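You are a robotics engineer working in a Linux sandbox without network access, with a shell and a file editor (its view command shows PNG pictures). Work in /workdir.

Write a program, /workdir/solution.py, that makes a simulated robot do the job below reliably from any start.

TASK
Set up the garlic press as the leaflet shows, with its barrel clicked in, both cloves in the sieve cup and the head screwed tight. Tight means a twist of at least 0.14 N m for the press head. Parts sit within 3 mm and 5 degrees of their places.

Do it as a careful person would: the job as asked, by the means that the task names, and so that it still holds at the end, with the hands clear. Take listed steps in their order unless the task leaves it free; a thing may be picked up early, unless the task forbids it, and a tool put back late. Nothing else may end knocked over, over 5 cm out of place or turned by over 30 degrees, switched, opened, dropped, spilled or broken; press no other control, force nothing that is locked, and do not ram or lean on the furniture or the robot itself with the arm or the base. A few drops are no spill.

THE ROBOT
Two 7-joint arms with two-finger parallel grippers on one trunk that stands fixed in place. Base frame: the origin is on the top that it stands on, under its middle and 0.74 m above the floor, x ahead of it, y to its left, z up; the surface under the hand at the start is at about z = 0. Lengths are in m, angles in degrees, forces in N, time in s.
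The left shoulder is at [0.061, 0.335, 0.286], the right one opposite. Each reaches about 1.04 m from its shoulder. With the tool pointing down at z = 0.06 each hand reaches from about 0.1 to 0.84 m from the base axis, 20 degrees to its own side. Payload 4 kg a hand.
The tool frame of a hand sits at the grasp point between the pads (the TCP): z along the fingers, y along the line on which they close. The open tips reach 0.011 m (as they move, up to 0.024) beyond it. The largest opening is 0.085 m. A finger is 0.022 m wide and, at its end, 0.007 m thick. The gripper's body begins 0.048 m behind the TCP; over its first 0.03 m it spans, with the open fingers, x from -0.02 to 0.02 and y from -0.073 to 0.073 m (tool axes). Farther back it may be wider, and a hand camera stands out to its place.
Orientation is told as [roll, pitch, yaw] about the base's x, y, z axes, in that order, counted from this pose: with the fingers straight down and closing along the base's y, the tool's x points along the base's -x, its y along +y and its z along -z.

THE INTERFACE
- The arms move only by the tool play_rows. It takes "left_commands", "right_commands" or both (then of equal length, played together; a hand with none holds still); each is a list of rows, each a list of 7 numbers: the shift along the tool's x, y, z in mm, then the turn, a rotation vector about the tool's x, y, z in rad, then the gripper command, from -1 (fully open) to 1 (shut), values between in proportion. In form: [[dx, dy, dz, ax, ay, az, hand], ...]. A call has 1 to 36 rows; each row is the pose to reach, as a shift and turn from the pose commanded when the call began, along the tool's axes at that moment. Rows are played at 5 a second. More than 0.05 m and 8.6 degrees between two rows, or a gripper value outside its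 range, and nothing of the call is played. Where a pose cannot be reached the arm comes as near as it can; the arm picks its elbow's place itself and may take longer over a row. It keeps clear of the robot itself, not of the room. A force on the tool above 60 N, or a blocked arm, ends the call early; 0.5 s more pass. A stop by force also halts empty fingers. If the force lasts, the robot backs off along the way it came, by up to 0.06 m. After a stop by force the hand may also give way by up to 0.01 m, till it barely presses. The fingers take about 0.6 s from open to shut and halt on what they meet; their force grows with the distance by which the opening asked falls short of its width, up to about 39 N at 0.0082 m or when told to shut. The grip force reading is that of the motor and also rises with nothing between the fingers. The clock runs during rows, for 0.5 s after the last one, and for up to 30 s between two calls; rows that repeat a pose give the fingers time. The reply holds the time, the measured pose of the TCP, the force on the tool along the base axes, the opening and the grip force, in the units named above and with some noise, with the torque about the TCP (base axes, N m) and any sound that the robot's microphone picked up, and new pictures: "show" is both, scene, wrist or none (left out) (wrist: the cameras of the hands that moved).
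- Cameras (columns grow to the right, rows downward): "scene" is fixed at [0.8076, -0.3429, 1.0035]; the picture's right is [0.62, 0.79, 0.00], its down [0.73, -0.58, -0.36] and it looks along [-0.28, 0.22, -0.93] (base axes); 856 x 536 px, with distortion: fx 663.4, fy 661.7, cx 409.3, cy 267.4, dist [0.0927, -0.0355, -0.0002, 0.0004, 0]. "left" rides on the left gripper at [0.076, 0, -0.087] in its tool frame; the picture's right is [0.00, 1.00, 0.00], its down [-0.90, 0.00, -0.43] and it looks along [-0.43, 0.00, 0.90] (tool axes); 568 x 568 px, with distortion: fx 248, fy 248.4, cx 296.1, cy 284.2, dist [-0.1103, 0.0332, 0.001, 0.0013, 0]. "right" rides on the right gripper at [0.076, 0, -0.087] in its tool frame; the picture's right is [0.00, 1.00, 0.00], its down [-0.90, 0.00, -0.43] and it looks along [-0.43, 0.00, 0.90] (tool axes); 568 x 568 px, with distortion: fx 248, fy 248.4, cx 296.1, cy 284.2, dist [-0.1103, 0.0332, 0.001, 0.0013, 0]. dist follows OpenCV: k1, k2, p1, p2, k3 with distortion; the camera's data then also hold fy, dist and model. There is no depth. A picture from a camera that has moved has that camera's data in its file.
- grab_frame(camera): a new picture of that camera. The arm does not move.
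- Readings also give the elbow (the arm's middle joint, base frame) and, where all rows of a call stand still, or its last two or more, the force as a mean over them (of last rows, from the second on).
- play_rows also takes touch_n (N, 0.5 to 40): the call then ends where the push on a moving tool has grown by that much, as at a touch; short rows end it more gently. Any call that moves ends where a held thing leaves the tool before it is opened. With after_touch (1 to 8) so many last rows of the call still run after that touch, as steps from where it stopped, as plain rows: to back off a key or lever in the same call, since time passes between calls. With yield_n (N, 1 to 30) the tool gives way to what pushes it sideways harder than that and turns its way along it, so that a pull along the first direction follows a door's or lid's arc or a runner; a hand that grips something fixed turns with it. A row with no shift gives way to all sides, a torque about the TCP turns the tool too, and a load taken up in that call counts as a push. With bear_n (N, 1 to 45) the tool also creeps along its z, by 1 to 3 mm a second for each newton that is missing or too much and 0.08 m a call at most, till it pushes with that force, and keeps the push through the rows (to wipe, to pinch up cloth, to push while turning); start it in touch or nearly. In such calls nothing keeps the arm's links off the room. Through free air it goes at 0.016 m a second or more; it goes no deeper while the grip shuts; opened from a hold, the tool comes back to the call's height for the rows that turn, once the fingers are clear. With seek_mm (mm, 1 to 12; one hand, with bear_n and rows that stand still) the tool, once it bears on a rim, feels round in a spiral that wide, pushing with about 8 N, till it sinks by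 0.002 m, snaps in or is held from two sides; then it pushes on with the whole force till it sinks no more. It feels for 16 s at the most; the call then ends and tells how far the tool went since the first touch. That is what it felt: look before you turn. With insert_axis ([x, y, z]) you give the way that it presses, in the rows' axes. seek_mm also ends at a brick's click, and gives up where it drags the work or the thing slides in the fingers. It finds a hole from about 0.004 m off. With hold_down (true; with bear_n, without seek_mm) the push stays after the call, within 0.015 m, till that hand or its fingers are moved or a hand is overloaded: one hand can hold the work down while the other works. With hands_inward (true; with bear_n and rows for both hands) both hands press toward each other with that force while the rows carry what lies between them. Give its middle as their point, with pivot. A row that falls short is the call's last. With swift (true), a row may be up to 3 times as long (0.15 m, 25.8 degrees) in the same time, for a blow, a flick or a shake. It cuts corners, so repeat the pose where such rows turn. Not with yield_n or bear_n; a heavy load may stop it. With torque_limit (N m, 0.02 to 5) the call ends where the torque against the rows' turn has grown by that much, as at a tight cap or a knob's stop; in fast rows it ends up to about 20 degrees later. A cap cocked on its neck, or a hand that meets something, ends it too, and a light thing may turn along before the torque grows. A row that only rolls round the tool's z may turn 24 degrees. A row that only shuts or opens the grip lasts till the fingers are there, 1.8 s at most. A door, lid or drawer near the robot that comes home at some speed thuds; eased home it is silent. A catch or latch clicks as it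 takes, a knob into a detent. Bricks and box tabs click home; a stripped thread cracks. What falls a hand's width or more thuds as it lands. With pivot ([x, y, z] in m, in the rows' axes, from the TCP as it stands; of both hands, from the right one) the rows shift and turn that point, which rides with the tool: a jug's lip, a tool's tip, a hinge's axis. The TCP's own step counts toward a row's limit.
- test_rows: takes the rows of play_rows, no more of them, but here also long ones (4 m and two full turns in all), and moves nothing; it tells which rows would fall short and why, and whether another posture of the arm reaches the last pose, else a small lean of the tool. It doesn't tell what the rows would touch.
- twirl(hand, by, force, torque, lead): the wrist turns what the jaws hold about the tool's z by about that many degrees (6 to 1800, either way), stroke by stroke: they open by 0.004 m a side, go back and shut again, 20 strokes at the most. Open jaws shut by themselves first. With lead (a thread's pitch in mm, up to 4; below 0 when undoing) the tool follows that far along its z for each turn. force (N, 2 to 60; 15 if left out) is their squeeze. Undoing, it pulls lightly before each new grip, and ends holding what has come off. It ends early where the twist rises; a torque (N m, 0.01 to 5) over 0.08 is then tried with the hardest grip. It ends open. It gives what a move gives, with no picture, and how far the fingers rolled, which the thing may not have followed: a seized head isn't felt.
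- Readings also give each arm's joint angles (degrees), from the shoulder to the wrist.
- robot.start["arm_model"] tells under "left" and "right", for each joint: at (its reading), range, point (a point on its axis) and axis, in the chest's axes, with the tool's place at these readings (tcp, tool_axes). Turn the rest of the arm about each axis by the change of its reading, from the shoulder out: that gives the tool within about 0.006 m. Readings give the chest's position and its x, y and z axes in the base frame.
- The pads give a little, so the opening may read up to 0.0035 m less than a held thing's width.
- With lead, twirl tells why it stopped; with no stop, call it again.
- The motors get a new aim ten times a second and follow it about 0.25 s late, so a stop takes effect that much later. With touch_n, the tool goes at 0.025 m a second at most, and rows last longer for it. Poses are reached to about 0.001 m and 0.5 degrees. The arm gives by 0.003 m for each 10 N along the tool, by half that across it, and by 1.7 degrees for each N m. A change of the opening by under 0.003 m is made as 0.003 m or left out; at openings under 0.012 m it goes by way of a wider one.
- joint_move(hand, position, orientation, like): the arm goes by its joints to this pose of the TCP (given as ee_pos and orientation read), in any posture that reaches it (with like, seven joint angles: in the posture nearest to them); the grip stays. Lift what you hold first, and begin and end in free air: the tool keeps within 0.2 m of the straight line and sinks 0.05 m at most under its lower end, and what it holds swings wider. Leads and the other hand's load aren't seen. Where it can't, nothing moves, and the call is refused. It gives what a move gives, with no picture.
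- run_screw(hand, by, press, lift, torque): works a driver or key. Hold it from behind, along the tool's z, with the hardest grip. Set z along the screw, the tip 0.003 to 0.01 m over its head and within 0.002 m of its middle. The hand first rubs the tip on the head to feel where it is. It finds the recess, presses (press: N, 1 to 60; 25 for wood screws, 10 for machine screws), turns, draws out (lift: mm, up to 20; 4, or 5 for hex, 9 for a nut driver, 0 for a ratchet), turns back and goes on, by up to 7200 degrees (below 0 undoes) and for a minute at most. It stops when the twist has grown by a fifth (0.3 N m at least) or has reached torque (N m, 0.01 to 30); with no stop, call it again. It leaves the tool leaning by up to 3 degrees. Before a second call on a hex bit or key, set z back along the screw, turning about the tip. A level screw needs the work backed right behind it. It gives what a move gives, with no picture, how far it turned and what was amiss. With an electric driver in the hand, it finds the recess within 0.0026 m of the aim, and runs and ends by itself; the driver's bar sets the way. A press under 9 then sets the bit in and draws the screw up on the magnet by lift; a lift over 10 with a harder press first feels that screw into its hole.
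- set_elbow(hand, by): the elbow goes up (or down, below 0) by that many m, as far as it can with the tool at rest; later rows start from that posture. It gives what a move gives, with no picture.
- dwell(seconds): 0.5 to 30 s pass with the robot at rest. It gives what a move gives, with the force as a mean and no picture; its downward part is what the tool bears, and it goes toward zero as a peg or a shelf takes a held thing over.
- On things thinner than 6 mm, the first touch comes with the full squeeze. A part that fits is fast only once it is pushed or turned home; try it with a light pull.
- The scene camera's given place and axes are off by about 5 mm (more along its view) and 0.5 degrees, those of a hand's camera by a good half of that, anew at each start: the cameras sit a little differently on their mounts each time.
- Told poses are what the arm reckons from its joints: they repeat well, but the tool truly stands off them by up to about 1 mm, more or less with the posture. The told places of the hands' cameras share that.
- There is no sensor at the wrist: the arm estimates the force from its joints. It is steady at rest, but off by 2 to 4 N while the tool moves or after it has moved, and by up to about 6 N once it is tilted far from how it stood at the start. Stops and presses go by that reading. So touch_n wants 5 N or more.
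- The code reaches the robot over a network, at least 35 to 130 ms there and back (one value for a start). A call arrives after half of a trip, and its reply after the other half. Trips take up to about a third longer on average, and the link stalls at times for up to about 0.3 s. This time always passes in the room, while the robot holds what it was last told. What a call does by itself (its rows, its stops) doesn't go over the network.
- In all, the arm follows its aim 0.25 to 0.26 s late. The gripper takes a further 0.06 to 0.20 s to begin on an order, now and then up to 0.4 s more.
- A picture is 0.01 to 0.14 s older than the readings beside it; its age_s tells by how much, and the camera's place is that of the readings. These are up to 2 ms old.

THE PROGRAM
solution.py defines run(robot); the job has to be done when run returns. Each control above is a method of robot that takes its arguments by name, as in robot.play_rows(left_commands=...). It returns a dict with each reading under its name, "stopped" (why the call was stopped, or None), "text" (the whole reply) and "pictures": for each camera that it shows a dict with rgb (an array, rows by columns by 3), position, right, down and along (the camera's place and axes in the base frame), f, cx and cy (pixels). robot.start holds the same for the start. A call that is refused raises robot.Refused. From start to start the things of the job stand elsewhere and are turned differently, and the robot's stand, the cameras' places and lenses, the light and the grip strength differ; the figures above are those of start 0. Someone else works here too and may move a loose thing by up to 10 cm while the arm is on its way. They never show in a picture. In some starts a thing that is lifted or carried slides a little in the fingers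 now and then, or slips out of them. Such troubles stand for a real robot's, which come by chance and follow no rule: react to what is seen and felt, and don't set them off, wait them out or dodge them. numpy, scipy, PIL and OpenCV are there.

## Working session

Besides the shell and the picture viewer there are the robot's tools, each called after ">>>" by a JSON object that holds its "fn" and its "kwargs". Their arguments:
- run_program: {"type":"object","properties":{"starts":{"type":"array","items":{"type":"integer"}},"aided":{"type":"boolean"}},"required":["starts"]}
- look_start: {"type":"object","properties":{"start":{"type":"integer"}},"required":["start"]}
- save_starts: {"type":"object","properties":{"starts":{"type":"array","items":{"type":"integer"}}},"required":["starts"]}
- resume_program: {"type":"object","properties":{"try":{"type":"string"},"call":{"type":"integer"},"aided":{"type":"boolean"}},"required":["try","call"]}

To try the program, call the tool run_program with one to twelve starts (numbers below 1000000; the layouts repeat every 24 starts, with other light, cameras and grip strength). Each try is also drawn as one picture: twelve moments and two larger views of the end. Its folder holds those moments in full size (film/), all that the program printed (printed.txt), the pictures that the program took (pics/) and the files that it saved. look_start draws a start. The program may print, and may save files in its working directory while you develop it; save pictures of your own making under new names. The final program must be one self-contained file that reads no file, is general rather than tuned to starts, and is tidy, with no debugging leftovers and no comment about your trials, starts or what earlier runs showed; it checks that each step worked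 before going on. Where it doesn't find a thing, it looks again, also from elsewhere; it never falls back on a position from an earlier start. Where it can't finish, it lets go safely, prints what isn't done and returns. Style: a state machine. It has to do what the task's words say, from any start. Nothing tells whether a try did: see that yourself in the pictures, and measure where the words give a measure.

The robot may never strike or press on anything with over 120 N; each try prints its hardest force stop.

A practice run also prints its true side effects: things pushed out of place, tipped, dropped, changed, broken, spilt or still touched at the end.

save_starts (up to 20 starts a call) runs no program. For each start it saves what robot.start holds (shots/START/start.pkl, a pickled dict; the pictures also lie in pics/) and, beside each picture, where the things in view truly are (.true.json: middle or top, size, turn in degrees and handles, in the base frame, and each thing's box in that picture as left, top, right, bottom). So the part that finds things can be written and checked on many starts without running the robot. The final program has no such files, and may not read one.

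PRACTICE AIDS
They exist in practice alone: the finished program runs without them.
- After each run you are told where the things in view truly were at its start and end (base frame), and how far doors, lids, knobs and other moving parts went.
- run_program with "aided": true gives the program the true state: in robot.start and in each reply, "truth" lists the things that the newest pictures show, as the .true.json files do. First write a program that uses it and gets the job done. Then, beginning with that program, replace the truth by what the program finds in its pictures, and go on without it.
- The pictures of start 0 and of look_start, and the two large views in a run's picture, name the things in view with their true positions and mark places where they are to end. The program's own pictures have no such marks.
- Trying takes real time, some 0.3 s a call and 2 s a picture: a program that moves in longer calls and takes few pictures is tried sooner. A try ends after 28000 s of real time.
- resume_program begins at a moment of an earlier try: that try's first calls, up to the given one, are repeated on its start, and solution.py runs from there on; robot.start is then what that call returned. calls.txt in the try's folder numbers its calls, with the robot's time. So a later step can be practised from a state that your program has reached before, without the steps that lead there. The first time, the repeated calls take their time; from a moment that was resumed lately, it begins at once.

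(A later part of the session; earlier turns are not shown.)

```bash
cd /workdir; ls; ls src dev
```

```text
dev
pics
runs
shots
solution.py
src
start0
tmp
dev:
base0.py
ex1.py
ex10.py
ex2.py
ex3.py
ex4.py
ex5.py
ex6.py
ex7.py
ex8.py
ex8b.py
ex9.py
exlib.py
geo.py
ik0.py
mont.py
vis0.py

src:
a_geometry.py
b_things.py
c_arm.py
d_room.py
```

```bash
cd /workdir; cat src/a_geometry.py src/b_things.py
```

```text
import math
from collections import Counter, namedtuple
from functools import lru_cache

import cv2
import numpy as np
from scipy.sparse.csgraph import dijkstra
from scipy.spatial.transform import Rotation

# ----------------------------------------------------------------------------
# Poses (4 x 4 matrices, metres) and solids
# ----------------------------------------------------------------------------

UP = np.array([0.0, 0.0, 1.0])
TOOL_DOWN = np.diag([-1.0, 1.0, -1.0])


def unit(v):
    v = np.asarray(v, float)
    return v / np.maximum(np.linalg.norm(v, axis=-1, keepdims=True), 1e-12)


def wrap(degrees, period=360.0):
    return (degrees + period / 2) % period - period / 2


def pose(R=None, t=(0.0, 0.0, 0.0)):
    T = np.eye(4)
    if R is not None:
        T[:3, :3] = R
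    T[:3, 3] = t
    return T


def shift(x=0.0, y=0.0, z=0.0):
    return pose(t=(x, y, z))


def raised(T, height):
    return shift(z=height) @ T


def backed(T, distance):
    """A tool pose drawn back along its own fingers."""
    return T @ shift(z=-distance)


def turn(axis, degrees):
    """Pose(s) turned about axis 0, 1 or 2."""
    a = np.radians(np.asarray(degrees, float))
    T = np.tile(np.eye(4), a.shape + (1, 1))
    i, j = (axis + 1) % 3, (axis + 2) % 3
    T[..., i, i] = T[..., j, j] = np.cos(a)
    T[..., j, i] = np.sin(a)
    T[..., i, j] = -np.sin(a)
    return T


def twist(six):
    """Pose from a shift and a rotation vector."""
    return pose(Rotation.from_rotvec(six[3:]).as_matrix(), six[:3])


def untwist(T):
    return np.r_[T[:3, 3], Rotation.from_matrix(T[:3, :3]).as_rotvec()]


def inv(T):
    return np.linalg.inv(T)


def apply(T, points):
    """Points (n, 3) under one pose or under each of a stack of poses."""
    return points @ np.swapaxes(T[..., :3, :3], -1, -2) + T[..., None, :3, 3]


def gap(A, B):
    """Distance (m) and angle (degrees) between two poses."""
    six = untwist(inv(A) @ B)
    return np.linalg.norm(six[:3]), math.degrees(np.linalg.norm(six[3:]))


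def between(A, B, count):
    """`count` poses on the straight way from A to B, ending with B."""
    six = untwist(inv(A) @ B)
    return np.array([A @ twist(six * (i + 1) / count) for i in range(count)])


def heading(v):
    return math.degrees(math.atan2(v[1], v[0]))


def lean(T):
    """Angle (degrees) between the z of a pose, or of each of a stack, and the vertical."""
    return np.degrees(np.arccos(np.clip(T[..., 2, 2], -1.0, 1.0)))


def ring(radius, count, start=0.0):
    a = np.radians(start + np.arange(count) * 360.0 / count)
    return radius * np.c_[np.cos(a), np.sin(a)]


class PlaneField:
    """Signed distance to a plane figure, looked up in a raster."""

    def __init__(self, loops):
        corners = np.vstack(loops)
        size = np.ptp(corners, axis=0)
        self.cell = max(0.0002, size.max() / 700)
        self.low = corners.min(0) - 0.03
        self.count = np.ceil((size + 0.06) / self.cell).astype(int)
        inside = np.zeros(self.count[::-1], np.uint8)
        cv2.fillPoly(inside, [np.round((loop - self.low) / self.cell * 16).astype(np.int32)
                              for loop in loops], 1, shift=4)
        self.field = self.cell * (cv2.distanceTransform(1 - inside, cv2.DIST_L2, 0)
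                                  - cv2.distanceTransform(inside, cv2.DIST_L2, 0) + inside)

    def __call__(self, a, b):
        a, b = (a - self.low[0]) / self.cell + 0.5, (b - self.low[1]) / self.cell + 0.5
        i, j = np.clip(a, 0, self.count[0] - 1), np.clip(b, 0, self.count[1] - 1)
        return self.field[j.astype(int), i.astype(int)] + self.cell * np.hypot(a - i, b - j)


def along_line(a, b, spacing):
    count = max(1, int(np.linalg.norm(b - a) / spacing))
    return a + np.outer((np.arange(count) + 0.5) / count, b - a), np.tile(unit(b - a), (count, 1))


class Turned:
    """A solid of revolution about z. The profile runs anticlockwise as (r, z) in mm;
    `rims` numbers the corners whose circles show as edges in a picture."""

    def __init__(self, profile, rims=(), at=None, tint=None):
        self.profile = np.array(profile, float) / 1000
        self.rims, self.at, self.tint = rims, np.eye(4) if at is None else at, tint
        self.field = None

    def distance(self, p):
        if self.field is None:
            whole = np.vstack([self.profile, self.profile[::-1] * [-1, 1]])
            self.field = PlaneField([whole if self.profile[0, 0] == 0 else self.profile])
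        return self.field(np.hypot(p[..., 0], p[..., 1]), p[..., 2])

    def corners(self):
        return np.vstack([np.c_[ring(r, 24), np.full(24, z)] for r, z in self.profile])

    def draw(self, canvas, pixels, value):
        circles = pixels(self.corners()).reshape(-1, 24, 2)
        for i in np.flatnonzero(np.diff(self.profile[:, 1]) > 0):
            cv2.fillConvexPoly(canvas, cv2.convexHull(np.vstack(circles[i:i + 2])), value, shift=4)

    def edges(self, eye, spacing):
        """Points and directions of the rims and of the outline seen from `eye`."""
        lines = []
        for r, z in self.profile[list(self.rims)]:
            around = ring(1.0, max(8, int(2 * math.pi * r / spacing)))
            zero = np.zeros(len(around))
            lines.append((np.c_[r * around, zero + z], np.c_[-around[:, 1], around[:, 0], zero]))
        reach, bearing = max(math.hypot(eye[0], eye[1]), 1e-6), math.atan2(eye[1], eye[0])
        for (r0, z0), (r1, z1) in zip(self.profile, self.profile[1:]):
            if z1 - z0 > 0.0005:
                cosine = (r0 + (r1 - r0) * (eye[2] - z0) / (z1 - z0)) / reach
                for side in (-1, 1) if abs(cosine) < 0.97 else ():
                    a = bearing + side * math.acos(cosine)
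                    out = np.array([math.cos(a), math.sin(a), 0.0])
                    lines.append(along_line(r0 * out + z0 * UP, r1 * out + z1 * UP, spacing))
        return lines


class Slab:
    """A plane figure (outline first, then holes; mm) drawn out from z0 to z1."""

    def __init__(self, loops, z0, z1, at=None, tint=None, shows=True):
        self.loops = [np.array(loop, float) / 1000 for loop in loops]
        self.z0, self.z1, self.shows = z0 / 1000, z1 / 1000, shows
        self.at, self.tint = np.eye(4) if at is None else at, tint
        self.field = None

    def distance(self, p):
        if self.field is None:
            self.field = PlaneField(self.loops)
        flat = self.field(p[..., 0], p[..., 1])
        tall = np.maximum(self.z0 - p[..., 2], p[..., 2] - self.z1)
        return np.hypot(np.maximum(flat, 0), np.maximum(tall, 0)) + np.minimum(np.maximum(flat, tall), 0)

    def corners(self):
        return np.vstack([np.insert(self.loops[0], 2, z, 1) for z in (self.z0, self.z1)])

    def draw(self, canvas, pixels, value):
        for z in np.linspace(self.z0, self.z1, 3):
            cv2.fillPoly(canvas, [pixels(np.insert(loop, 2, z, 1)) for loop in self.loops], value, shift=4)

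    def edges(self, eye, spacing):
        """Points and directions of the edges between a face seen from `eye` and a hidden one."""
        lines = []
        for number, loop in enumerate(self.loops if self.shows else ()):
            step = np.roll(loop, -1, 0) - loop
            outward = np.c_[step[:, 1], -step[:, 0]] * (-1 if number else 1)
            seen = np.sum(outward * (eye[:2] - loop), 1) > 0
            for i, (a, d) in enumerate(zip(loop, step)):
                for z, face_seen in ((self.z0, eye[2] < self.z0), (self.z1, eye[2] > self.z1)):
                    if seen[i] != face_seen:
                        lines.append(along_line(np.r_[a, z], np.r_[a + d, z], spacing))
                if seen[i] != seen[i - 1]:
                    lines.append(along_line(np.r_[a, self.z0], np.r_[a, self.z1], spacing))
        return lines


class Shape:
    """A rigid thing made of solids."""

    def __init__(self, *solids):
        self.solids = solids
        self.points = np.vstack([apply(s.at, s.corners()) for s in solids])
        self.low, self.high = self.points.min(0), self.points.max(0)
        self.middle = (self.low + self.high) / 2
        self.radius = np.linalg.norm(self.points - self.middle, axis=1).max()

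    def distance(self, p):
        return np.min([s.distance((p - s.at[:3, 3]) @ s.at[:3, :3]) for s in self.solids], axis=0)

    @lru_cache(None)
    def skin(self, spacing):
        """Points all over the surface."""
        steps = [np.arange(low - 0.7 * spacing, high + spacing, spacing) for low, high in zip(self.low, self.high)]
        grid = np.stack(np.meshgrid(*steps), -1).reshape(-1, 3)
        d = self.distance(grid)
        points = grid[(d > 0) & (d <= spacing)]
        for _ in range(2):
            slope = np.stack([self.distance(points + e) - self.distance(points - e) for e in 0.001 * np.eye(3)], 1)
            points = points - unit(slope) * self.distance(points)[:, None]
        return points

    def edges(self, eye, spacing):
        """Points and directions of the edges that can be seen from `eye`."""
        lines = [(apply(s.at, p), d @ s.at[:3, :3].T) for s in self.solids
                 for p, d in s.edges((eye - s.at[:3, 3]) @ s.at[:3, :3], spacing)]
        points, directions = np.vstack([p for p, _ in lines]), np.vstack([d for _, d in lines])
        seen = ~self.hides(points, eye, -0.0002)
        return points[seen], directions[seen]

    def hides(self, points, eye, margin):
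        """Which points lie behind this shape, grown by `margin`, as seen from `eye`."""
        way = unit(eye - points)
        nearest = np.sum((self.middle - points) * way, 1)
        miss = np.linalg.norm(points + nearest[:, None] * way - self.middle, axis=1)
        radius = self.radius + margin
        near = np.flatnonzero((miss < radius) & (nearest > -radius))
        run = np.maximum(nearest[near] - radius, 0.0008)
        end = np.minimum(nearest[near] + radius, np.linalg.norm(eye - points[near], axis=1) - 0.02)
        hidden = np.zeros(len(points), bool)
        least = 0.0005
        while len(near):
            d = self.distance(points[near] + run[:, None] * way[near]) - margin
            hidden[near[d < 0]] = True
            run, least = run + np.maximum(d, least), least * 1.06
            going = (d >= 0) & (run < end)
            near, run, end = near[going], run[going], end[going]
        return hidden


def box(x0, x1, y0, y1, z0, z1, **more):
    return Slab([[(x0, y0), (x1, y0), (x1, y1), (x0, y1)]], z0, z1, **more)


def rod(radius, z0, z1, **more):
    return Turned([(0, z0), (radius, z0), (radius, z1), (0, z1)], **more)


# ----------------------------------------------------------------------------
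# The things of the job and the robot's fixed parts (mm)
# ----------------------------------------------------------------------------

def post(x):
    return Turned([(0, 15), (9, 15), (9, 70), (4.9, 70), (4.9, 84), (2.9, 88), (0, 88)], rims=(2, 5), at=shift(x))


YOKE_SIDE = [(74, 8), (66, 16), (44, 16), (22, 36), (-22, 36), (-44, 16), (-66, 16), (-74, 8)]
YOKE_HOLES = [ring(28.5, 6), ring(5.7, 8) + (60, 0), ring(5.7, 8) - (60, 0)]

SHAPES = {
    "leaflet": Shape(box(-210, 210, 0, 3, 0, 323, at=shift(y=-0.094) @ turn(0, -35), tint="pale"),
                     Slab([[(-90, 0), (96, 0), (96, 260)]], -210, 210, at=turn(1, 90) @ turn(2, 90), shows=False)),
    "stand": Shape(box(-84.7, 84.7, -54.7, 54.7, 4.5, 13.7, tint="green"), post(0.06), post(-0.06),
                   box(-82, 82, -52, 52, 0, 15, shows=False), Slab([ring(27, 16), ring(24, 16)], 15, 21, shows=False)),
    "saucer": Shape(Turned([(0, 0), (36, 0), (55, 12.5), (55, 15), (48, 13.5), (35, 4), (0, 4)], rims=(3,), tint="pale")),
    "catch cup": Shape(Turned([(0, 0), (22, 0), (27, 32), (25.5, 32), (20.8, 1.5), (0, 1.5)], rims=(1, 2, 3), tint="pale")),
    "yoke": Shape(Slab([YOKE_SIDE + [(-x, -y) for x, y in YOKE_SIDE], *YOKE_HOLES], -5, 5, tint="green")),
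    "barrel": Shape(Turned([(16, 0), (22, 0), (22, 23), (29, 23), (29, 26.2), (23.3, 26.2), (23.3, 58),
                            (21, 58), (21, 3), (16, 3)], rims=(1, 3, 4, 6, 7), tint="brass"),
                    Slab([ring(25.5, 12), ring(21, 12)], 10, 23, tint="brass", shows=False)),
    "sieve cup": Shape(Turned([(0, 0), (20, 0), (20, 44), (18.8, 44), (18.8, 1.5), (0, 1.5)], rims=(1, 2, 3), tint="pale")),
    "clove": Shape(Turned([(0, -13.5), (4.6, -12.6), (6.6, -9), (7.2, -4), (6.6, 1), (4.6, 6), (2, 10.5), (0, 13.5)],
                          at=turn(1, 90), tint="garlic")),
    "head": Shape(Turned([(0, 11), (24, 11), (24, 0), (27, 0), (27, 14.5), (12.6, 14.5), (12.6, 32.5), (0, 32.5)],
                         rims=(3, 4, 6), tint="brass"),
                  rod(17.5, 1, 11), rod(4.7, 32.5, 60),
                  rod(6, -26.3, 26.3, rims=(1, 2), at=shift(z=0.064) @ turn(1, 90), tint="black")),
}

MAST = Shape(rod(46, 0, 50), rod(36, 50, 90), box(-90, 75, -28, 28, 80, 115),
             box(-22, 16, -18, 18, 0, 900, at=shift(z=0.1) @ turn(1, -13)))


def finger_reach(opening):
    """How far (m) the fingertips lie beyond the TCP at an opening."""
    return 0.011 + math.sqrt(0.0572 ** 2 - (opening / 2 - 0.0055) ** 2) - 0.0436


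@lru_cache(None)
def hand_shape(millimetres):
    """The gripper with its camera, in the tool frame, at an opening."""
    half, tip = millimetres / 2, 1000 * finger_reach(millimetres / 1000)
    knuckle = 58 + 0.22 * half
    across = turn(1, 90) @ turn(2, 90)
    solids = [rod(38, -175, -92), box(-20, 20, -43, 43, -95, -65), box(-20, 20, -20, 20, -65, -48),
              box(-55, -30, -17, 17, -116, -78), box(30, 76, -46, 46, -162, -138),
              box(-13, 13, -22, 22, -25, 2, at=shift(0.076, 0, -0.087) @ turn(1, -25.6))]
    for side in (1, -1):
        pad = [(half, tip), (half, tip - 38), (half + 14, tip - 38), (half + 13, tip - 18), (half + 7, tip)]
        link = [(half - 1, tip - 38), (8, -80), (knuckle, -85), (knuckle + 3, -72), (half + 21, tip - 40)]
        for figure, width in ((pad, 11), (link, 19)):
            solids.append(Slab([[(side * y, z) for y, z in figure[::side]]], -width, width, at=across))
    return Shape(*solids)
```

```bash
cd /workdir; cat src/c_arm.py src/d_room.py
```

```text
# ----------------------------------------------------------------------------
# The arms
# ----------------------------------------------------------------------------

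class Trouble(Exception):
    """A step went wrong in a way that another attempt may put right."""


class Dropped(Trouble):
    """The held thing has left the fingers."""


def euler_zyz(R):
    return np.degrees(np.stack([np.arctan2(R[..., 1, 2], R[..., 0, 2]), np.arccos(np.clip(R[..., 2, 2], -1, 1)),
                                np.arctan2(R[..., 2, 1], -R[..., 2, 0])], -1))


class Chain:
    """Kinematics of one arm; joint angles are in degrees and come in stacks."""

    UPPER, FORE, HAND = 0.4208, 0.3143, 0.3095
    SWIVELS = np.radians([0, -15, 15, -30, 30, -50, 50, -70, 70])

    def __init__(self, start, side):
        model = start["arm_model"][side]
        chest = pose(np.transpose(start["chest axes"]), start["chest position"])
        self.zero = np.array(model["at"])
        self.low, self.high = np.transpose(model["range"])
        self.points = apply(chest, np.array(model["point"]))
        self.axes = unit(np.array(model["axis"]) @ chest[:3, :3].T)
        self.tool = chest @ pose(Rotation.from_matrix(np.transpose(model["tool_axes"])).as_matrix(), model["tcp"])
        self.shoulder = np.r_[self.points[0, :2], self.points[1, 2]]
        self.sense = np.sign(self.axes[0, 2])
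        self.cross = np.cross(np.eye(3), self.axes[:, None])

    def forward(self, q):
        """Tool poses, and a point on each joint's axis with that axis."""
        a = np.radians(q - self.zero)[..., None, None]
        steps = np.tile(np.eye(4), q.shape + (1, 1))
        steps[..., :3, :3] += np.sin(a) * self.cross + (1 - np.cos(a)) * (self.cross @ self.cross)
        steps[..., :3, 3] = self.points - (steps[..., :3, :3] @ self.points[..., None])[..., 0]
        for j in range(1, 7):
            steps[:, j] = steps[:, j - 1] @ steps[:, j]
        turned = steps[..., :3, :3]
        return (steps[:, 6] @ self.tool, (turned @ self.points[..., None])[..., 0] + steps[..., :3, 3],
                (turned @ self.axes[..., None])[..., 0])

    def solve(self, targets, q, rounds=12):
        """The postures nearest to q that reach the targets, and which of them do."""
        for _ in range(rounds):
            T, points, axes = self.forward(q)
            miss = np.c_[targets[:, :3, 3] - T[:, :3, 3],
                         Rotation.from_matrix(targets[:, :3, :3] @ T[:, :3, :3].swapaxes(1, 2)).as_rotvec()]
            reached = np.linalg.norm(miss * [1, 1, 1, 0.1, 0.1, 0.1], axis=1) < 0.0003
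            if reached.all():
                break
            J = np.concatenate([np.cross(axes, T[:, None, :3, 3] - points), axes], 2)
            step = np.degrees(J @ np.linalg.solve(J.swapaxes(1, 2) @ J + 1e-4 * np.eye(6), miss[..., None]))[..., 0]
            step /= np.maximum(1, np.abs(step).max(1, keepdims=True) / 15)
            q = np.clip(q + step, self.low + 3, self.high - 3)
        return q, reached

    def follow(self, q, *targets):
        """Postures along straight ways from posture q through the targets, or None."""
        way, T = [q[None]], self.forward(q[None])[0][0]
        for target in targets:
            distance, angle = gap(T, target)
            for T in between(T, target, 1 + int(distance / 0.012 + angle / 12)):
                q, reached = self.solve(T[None], way[-1])
                if not reached[0] or np.abs(q - way[-1]).max() > 20:
                    return None
                way.append(q)
        return np.vstack(way)

    def postures(self, targets):
        """Rough postures for the targets: the number of the target of each, and the angles."""
        wrist = targets[:, :3, 3] - self.HAND * targets[:, :3, 2] - self.shoulder
        span = np.linalg.norm(wrist, axis=1)
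        which = np.flatnonzero((span > 0.245) & (span < 0.733))
        wrist, span = wrist[which, None], span[which, None, None]
        out = wrist / span
        above = unit(UP - out * out[..., 2:])
        aside = np.cos(self.SWIVELS)[:, None] * above + np.sin(self.SWIVELS)[:, None] * np.cross(above, out)
        along = (self.UPPER ** 2 - self.FORE ** 2 + span ** 2) / (2 * span)
        elbow = along * out + np.sqrt(self.UPPER ** 2 - along ** 2) * aside
        upper, fore = elbow / self.UPPER, (wrist - elbow) / self.FORE
        hinge = unit(np.cross(upper, fore))
        bend = np.degrees(np.arccos(np.sum(upper * fore, -1, keepdims=True)))
        first = euler_zyz(np.stack([np.cross(hinge, upper), hinge, upper], -1))
        last = euler_zyz(np.stack([np.cross(hinge, fore), hinge, fore], -2) @ targets[which, None, :3, :3] * [-1, -1, 1])
        s = self.sense
        q = np.array([np.concatenate([a, bend, b], -1) for a in (first, first * [1, -1, 1] + [180, 0, 180])
                      for b in (last, last * [1, -1, 1] + [180, 0, 180])])
        q = wrap(q * [s, 1, -s, 1, -s, 1, -s]).reshape(-1, 7)
        which = np.tile(np.repeat(which, len(self.SWIVELS)), 4)
        allowed = np.all((q > self.low + 3) & (q < self.high - 3), 1)
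        return which[allowed], q[allowed]

    def strain(self, q):
        """How awkward postures are: twisted, near a joint's end or near a singularity."""
        room = np.minimum(q - self.low, self.high - q)
        return (np.sum((q * [1 / 150, 0, 1 / 70, 0, 1 / 110, 0, 1 / 300]) ** 2, 1)
                + np.sum(np.maximum(0, 1 - room / [25, 15, 25, 18, 25, 15, 30]) ** 2, 1) * 3
                + np.maximum(0, 1 - np.abs(q[:, 5]) / 20) ** 2)

    def balls(self, T, joints):
        """Centres of the balls that cover the arm and its hand; their radii are BALLS."""
        shoulder = np.broadcast_to(self.shoulder, joints[:, 0].shape)
        corners = [shoulder * [1, 1, 0.2], shoulder, joints[:, 3], joints[:, 5], T[:, :3, 3] - 0.175 * T[:, :3, 2]]
        links = [a + (b - a) * (i + 1) / count for a, b, count in zip(corners, corners[1:], (4, 8, 6, 3))
                 for i in range(count)]
        return np.concatenate([np.stack(links, 1), apply(T, HAND_BALLS[:, :3])], 1)


HAND_BALLS = np.array([(0, 0, -0.125, 0.05), (0, 0.03, -0.065, 0.05), (0, -0.03, -0.065, 0.05), (0, 0.03, -0.01, 0.035),
                       (0, -0.03, -0.01, 0.035), (0.055, 0.02, -0.15, 0.036), (0.055, -0.02, -0.15, 0.036),
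                       (0.08, 0, -0.097, 0.03)])
BALLS = np.r_[[0.055] * 3, 0.065, [0.052] * 7, 0.06, [0.048] * 5, 0.052, [0.043] * 3, HAND_BALLS[:, 3]]
LINKS = len(BALLS) - len(HAND_BALLS)
WIDE = 0.085


class Arm:
    """One arm with its gripper and camera, and what it last reported."""

    def __init__(self, robot, side, ear):
        self.robot, self.side, self.ear = robot, side, ear
        self.chain = Chain(robot.start, side)
        self.read(robot.start)
        self.aim, self.asked = self.T, WIDE
        self.mount = inv(self.T) @ camera_pose(robot.start["pictures"][side])
        self.calibrated = False
        self.load, self.hold = None, None

    def read(self, reply):
        side = self.side + "_"
        turned = Rotation.from_euler("xyz", reply[side + "orientation"], degrees=True).as_matrix()
        self.T = pose(turned @ TOOL_DOWN, reply[side + "ee_pos"])
        self.q = np.array(reply[side + "joint angles"], float)
        self.opening, self.squeeze = reply[side + "gripper_width"], reply[side + "gripper_force"]

    def call(self, control, aim, **arguments):
        """Use a control that moves the arm. Returns whether a touch or a twist ended it."""
        try:
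            reply = getattr(self.robot, control)(**arguments)
        except self.robot.Refused as refusal:
            raise Trouble(f"a move of the {self.side} arm was refused: {refusal}") from None
        self.read(reply)
        self.ear(reply["text"])
        stop = reply["stopped"] or ""
        short = "out of reach" in reply["text"]
        self.aim = self.T if stop or short or aim is None else aim
        if self.load:
            self.load.T = self.T @ self.hold
        if "left the tool" in stop:
            raise Dropped("it slipped out of the fingers")
        if short or stop and "asked" not in stop:
            raise Trouble(f"the {self.side} arm stopped short: {stop or 'out of reach'}")
        return bool(stop)

    def move(self, target, pace=0.025, spin=6.0, rest=1, **feel):
        """Go straight to a pose, by at most `pace` (m) and `spin` (degrees) a row."""
        distance, angle = gap(self.aim, target)
        count = max(1, math.ceil(max(distance / pace, angle / spin)))
        way = list(between(self.aim, target, count)) + [target] * rest
        for first in range(0, len(way), 36):
            part = way[first:first + 36]
            rows = [[*map(float, untwist(inv(self.aim) @ T) * [1000, 1000, 1000, 1, 1, 1]), 1 - 2 * self.asked / WIDE]
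                    for T in part]
            if self.call("play_rows", None if "bear_n" in feel else part[-1], **{self.side + "_commands": rows}, **feel):
                return True
        return False

    def settle(self, target):
        """Go to a pose in free air and take out what the arm falls short by."""
        self.move(target)
        distance, angle = gap(self.T, target)
        if distance > 0.0004 or angle > 0.4:
            self.move(self.aim @ inv(self.T) @ target)

    def jaws(self, opening):
        self.asked = float(np.clip(opening, 0.0, WIDE))
        self.move(self.aim, rest=2)

    def swing(self, q):
        """Go by the joints to a posture."""
        target = self.chain.forward(q[None])[0][0]
        angles = Rotation.from_matrix(target[:3, :3] @ TOOL_DOWN).as_euler("xyz", degrees=True)
        self.call("joint_move", target, hand=self.side, position=target[:3, 3].tolist(),
                  orientation=angles.tolist(), like=q.tolist())
        if gap(self.T, target)[0] > 0.01:
            raise Trouble(f"the {self.side} arm did not arrive")


# ----------------------------------------------------------------------------
# What stands where, and how to get round it
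# ----------------------------------------------------------------------------

class Thing:
    def __init__(self, name, kind=None):
        self.name, self.kind = name, kind or name
        self.shape = SHAPES[self.kind]
        self.T = None           # its pose as last seen
        self.doubt = 0.0        # how far (m) that pose may be off
        self.lost = True
        self.seated = False

    def middle(self):
        return apply(self.T, self.shape.middle[None])[0]


@lru_cache(None)
def hand_points(millimetres):
    """Points on the gripper: close together on the fingers, farther apart behind them."""
    shape = hand_shape(millimetres)
    fine, coarse = shape.skin(0.006), shape.skin(0.014)
    return np.vstack([fine[fine[:, 2] > -0.022], coarse[coarse[:, 2] <= -0.022]])


def tool_points(opening, load=None, hold=None):
    points = hand_points(round(1000 * opening))
    return np.vstack([points, apply(hold, load.shape.skin(0.009))]) if load else points


def distances(shape, T, points):
    """Distances of points from a shape; exact only where they come near it."""
    local = (points - T[:3, 3]) @ T[:3, :3]
    d = np.linalg.norm(np.maximum(np.maximum(shape.low - local, local - shape.high), 0), axis=-1)
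    near = d < 0.09
    d[near] = shape.distance(local[near])
    return d


class Room:
    """The table with the things on it, the robot, and the space that the arms keep to."""

    REACH = np.array([(-0.2, -0.53), (0.72, 0.47)])
    PARKED = np.array([0.0, -15, 0, 65, 0, 110, 0])

    def __init__(self, arms):
        self.arms = arms
        self.things = {name: Thing(name) for name in SHAPES if name != "clove"}
        self.things.update({name: Thing(name, "clove") for name in ("first clove", "second clove")})
        self.random = np.random.default_rng(0)

    def known(self, skip=()):
        return [t for t in self.things.values() if t.T is not None and t not in skip]

    def bounds(self):
        """The space round the robot, widened where things of the job stand."""
        places = [t.middle()[:2] + side for t in self.known() if t.kind != "leaflet" for side in (-0.13, 0.13)]
        corners = np.vstack([self.REACH, *places])
        return corners.min(0), corners.max(0)

    def tool_gaps(self, tools, points, skip=()):
        """For each tool pose, how far the points that ride with it keep from the table and the things."""
        gaps = (tools[:, 2, :3] @ points.T).min(1) + tools[:, 2, 3]
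        middle = (points.min(0) + points.max(0)) / 2
        radius, centres = np.linalg.norm(points - middle, axis=1).max(), apply(tools, middle[None])[:, 0]
        for thing in self.known(skip):
            near = np.flatnonzero((distances(thing.shape, thing.T, centres) < radius + 0.035) & (gaps > 0))
            if len(near):
                local = apply(inv(thing.T) @ tools[near], points)
                rows, columns = np.nonzero(np.all((local > thing.shape.low - 0.035) & (local < thing.shape.high + 0.035), 2))
                np.minimum.at(gaps, near[rows], thing.shape.distance(local[rows, columns]) - thing.doubt)
        return gaps

    def arm_gaps(self, arm, q, skip=()):
        """For each posture, how far the arm keeps from the room, the things and the rest of the robot."""
        balls = arm.chain.balls(*arm.chain.forward(q)[:2])
        other, = (a for a in self.arms if a is not arm)
        others = other.chain.balls(*other.chain.forward(other.q[None])[:2])[0]
        low, high = self.bounds()
        gaps = np.minimum(np.minimum(balls[..., :2] - low, high - balls[..., :2]).min(2),
                          distances(MAST, np.eye(4), balls) - 0.005)
        gaps = np.minimum(gaps, (np.linalg.norm(balls[:, :, None] - others, axis=3) - BALLS).min(2) - 0.02)
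        own = np.linalg.norm(balls[:, LINKS - 2:, None] - balls[:, None, :9], axis=3) - BALLS[:9]
        gaps[:, LINKS - 2:] = np.minimum(gaps[:, LINKS - 2:], own.min(2))
        links = balls[:, 4:LINKS]
        beneath = np.min([links[..., 2]] + [distances(t.shape, t.T, links) - t.doubt for t in self.known(skip)], 0)
        gaps[:, 4:LINKS] = np.minimum(gaps[:, 4:LINKS], beneath)
        return (gaps - BALLS)[:, 4:].min(1)

    def is_clear(self, arm, way, points, margin, skip=()):
        """Whether the arm may go through these postures."""
        return (way is not None and self.arm_gaps(arm, way, skip).min() > 0.01
                and self.tool_gaps(arm.chain.forward(way)[0], points, skip).min() > margin)

    def postures(self, arm, targets, near=None, costs=0.0, skip=(), each=2):
        """Postures that reach one of the tool poses, the best first: (cost, number of the pose, angles)."""
        which, q = arm.chain.postures(targets)
        cost = arm.chain.strain(q) + np.broadcast_to(costs, len(targets))[which]
        if near is not None:
            cost += np.abs(q - near).max(1) / 200 + np.abs(q - near).sum(1) / 600
        given = Counter()
        order = np.argsort(cost)
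        while len(order):
            batch, order = order[:120], order[120:]
            exact, reached = arm.chain.solve(targets[which[batch]], q[batch])
            for i in np.flatnonzero(reached & (self.arm_gaps(arm, exact, skip) > 0.02)):
                number = which[batch[i]]
                given[number] += 1
                if given[number] <= each:
                    yield cost[batch[i]], number, exact[i]
            order = order[np.array([given[number] < each for number in which[order]], bool)]

    def route(self, arm, goal):
        """Postures to swing through to a goal. A load is carried as low as is safe."""
        chain, points, skip = arm.chain, tool_points(arm.opening, arm.load, arm.hold), (arm.load,)

        def spare(q):
            return np.minimum(self.arm_gaps(arm, q, skip) - 0.015,
                              self.tool_gaps(chain.forward(q)[0], points, skip) - 0.02)

        def heights(T):
            return (T[:, 2, :3] @ points.T).min(1) + T[:, 2, 3]

        shares, levels = (a.ravel() for a in np.meshgrid([0, 0.2, 0.4, 0.6, 0.8, 1], [0.04, 0.07, 0.11, 0.15, 0.22, 0.32]))
        seeds = arm.q + shares[:, None] * (goal - arm.q)
        targets = chain.forward(seeds)[0]
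        targets[:, 2, 3] += levels - heights(targets)
        nodes = np.vstack([arm.q, goal, chain.solve(targets, seeds)[0]])
        for extra in (0, 120, 400):
            stray = self.random.normal(0, 1, (extra, 7)) * self.random.uniform(5, 50, (extra, 1))
            middles = arm.q + self.random.uniform(0, 1, (extra, 1)) * (goal - arm.q)
            nodes = np.vstack([nodes, np.clip(middles + stray, chain.low + 5, chain.high - 5)])
            spares = spare(nodes)
            kept = (spares > 0) | (np.arange(len(nodes)) < 2)
            nodes, allowed = nodes[kept], np.minimum(spares[kept] - 0.001, 0)
            height = heights(chain.forward(nodes)[0])
            cost = 1 + np.abs(nodes[:, None] - nodes).max(2) / 20
            if arm.load:
                cost *= 1 + 12 * (height[:, None] + height)
            checked = set()
            for _ in range(250):
                before = dijkstra(cost, indices=1, return_predecessors=True)[1]
                path = [0]
                while path[-1] > 1 or len(path) == 1:
                    path.append(before[path[-1]])
                if path[-1] < 0:
                    break
                for a, b in zip(path, path[1:]):
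                    if (a, b) not in checked:
                        checked.add((a, b))
                        way = np.linspace(nodes[a], nodes[b], 3 + int(np.abs(nodes[a] - nodes[b]).sum() / 5))
                        if spare(way).min() < min(allowed[a], allowed[b]):
                            cost[a, b] = cost[b, a] = 0
                            break
                else:
                    return nodes[path[1:]]
        raise Trouble(f"no free way for the {arm.side} arm")

    def travel(self, arm, goal):
        """Swing to a posture in stretches so short that the tool stays near a straight line."""
        if np.abs(goal - arm.q).max() < 0.5:
            return
        stops = list(self.route(arm, goal))
        while stops:
            track = arm.chain.forward(np.linspace(arm.q, stops[0], 11))[0][:, :3, 3]
            bulge = np.linalg.norm(track - np.linspace(track[0], track[-1], 11), axis=1).max()
            if bulge > 0.12 or track[:, 2].min() < min(track[0, 2], track[-1, 2]) - 0.03:
                stops.insert(0, (arm.q + stops[0]) / 2)
            else:
                arm.swing(stops.pop(0))

    def park(self, arm):
        """Fold the arm up high, out of the way of the other arm and of the scene camera."""
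        self.travel(arm, np.r_[self.PARKED[:6], np.clip(arm.q[6], -165, 165)])
```

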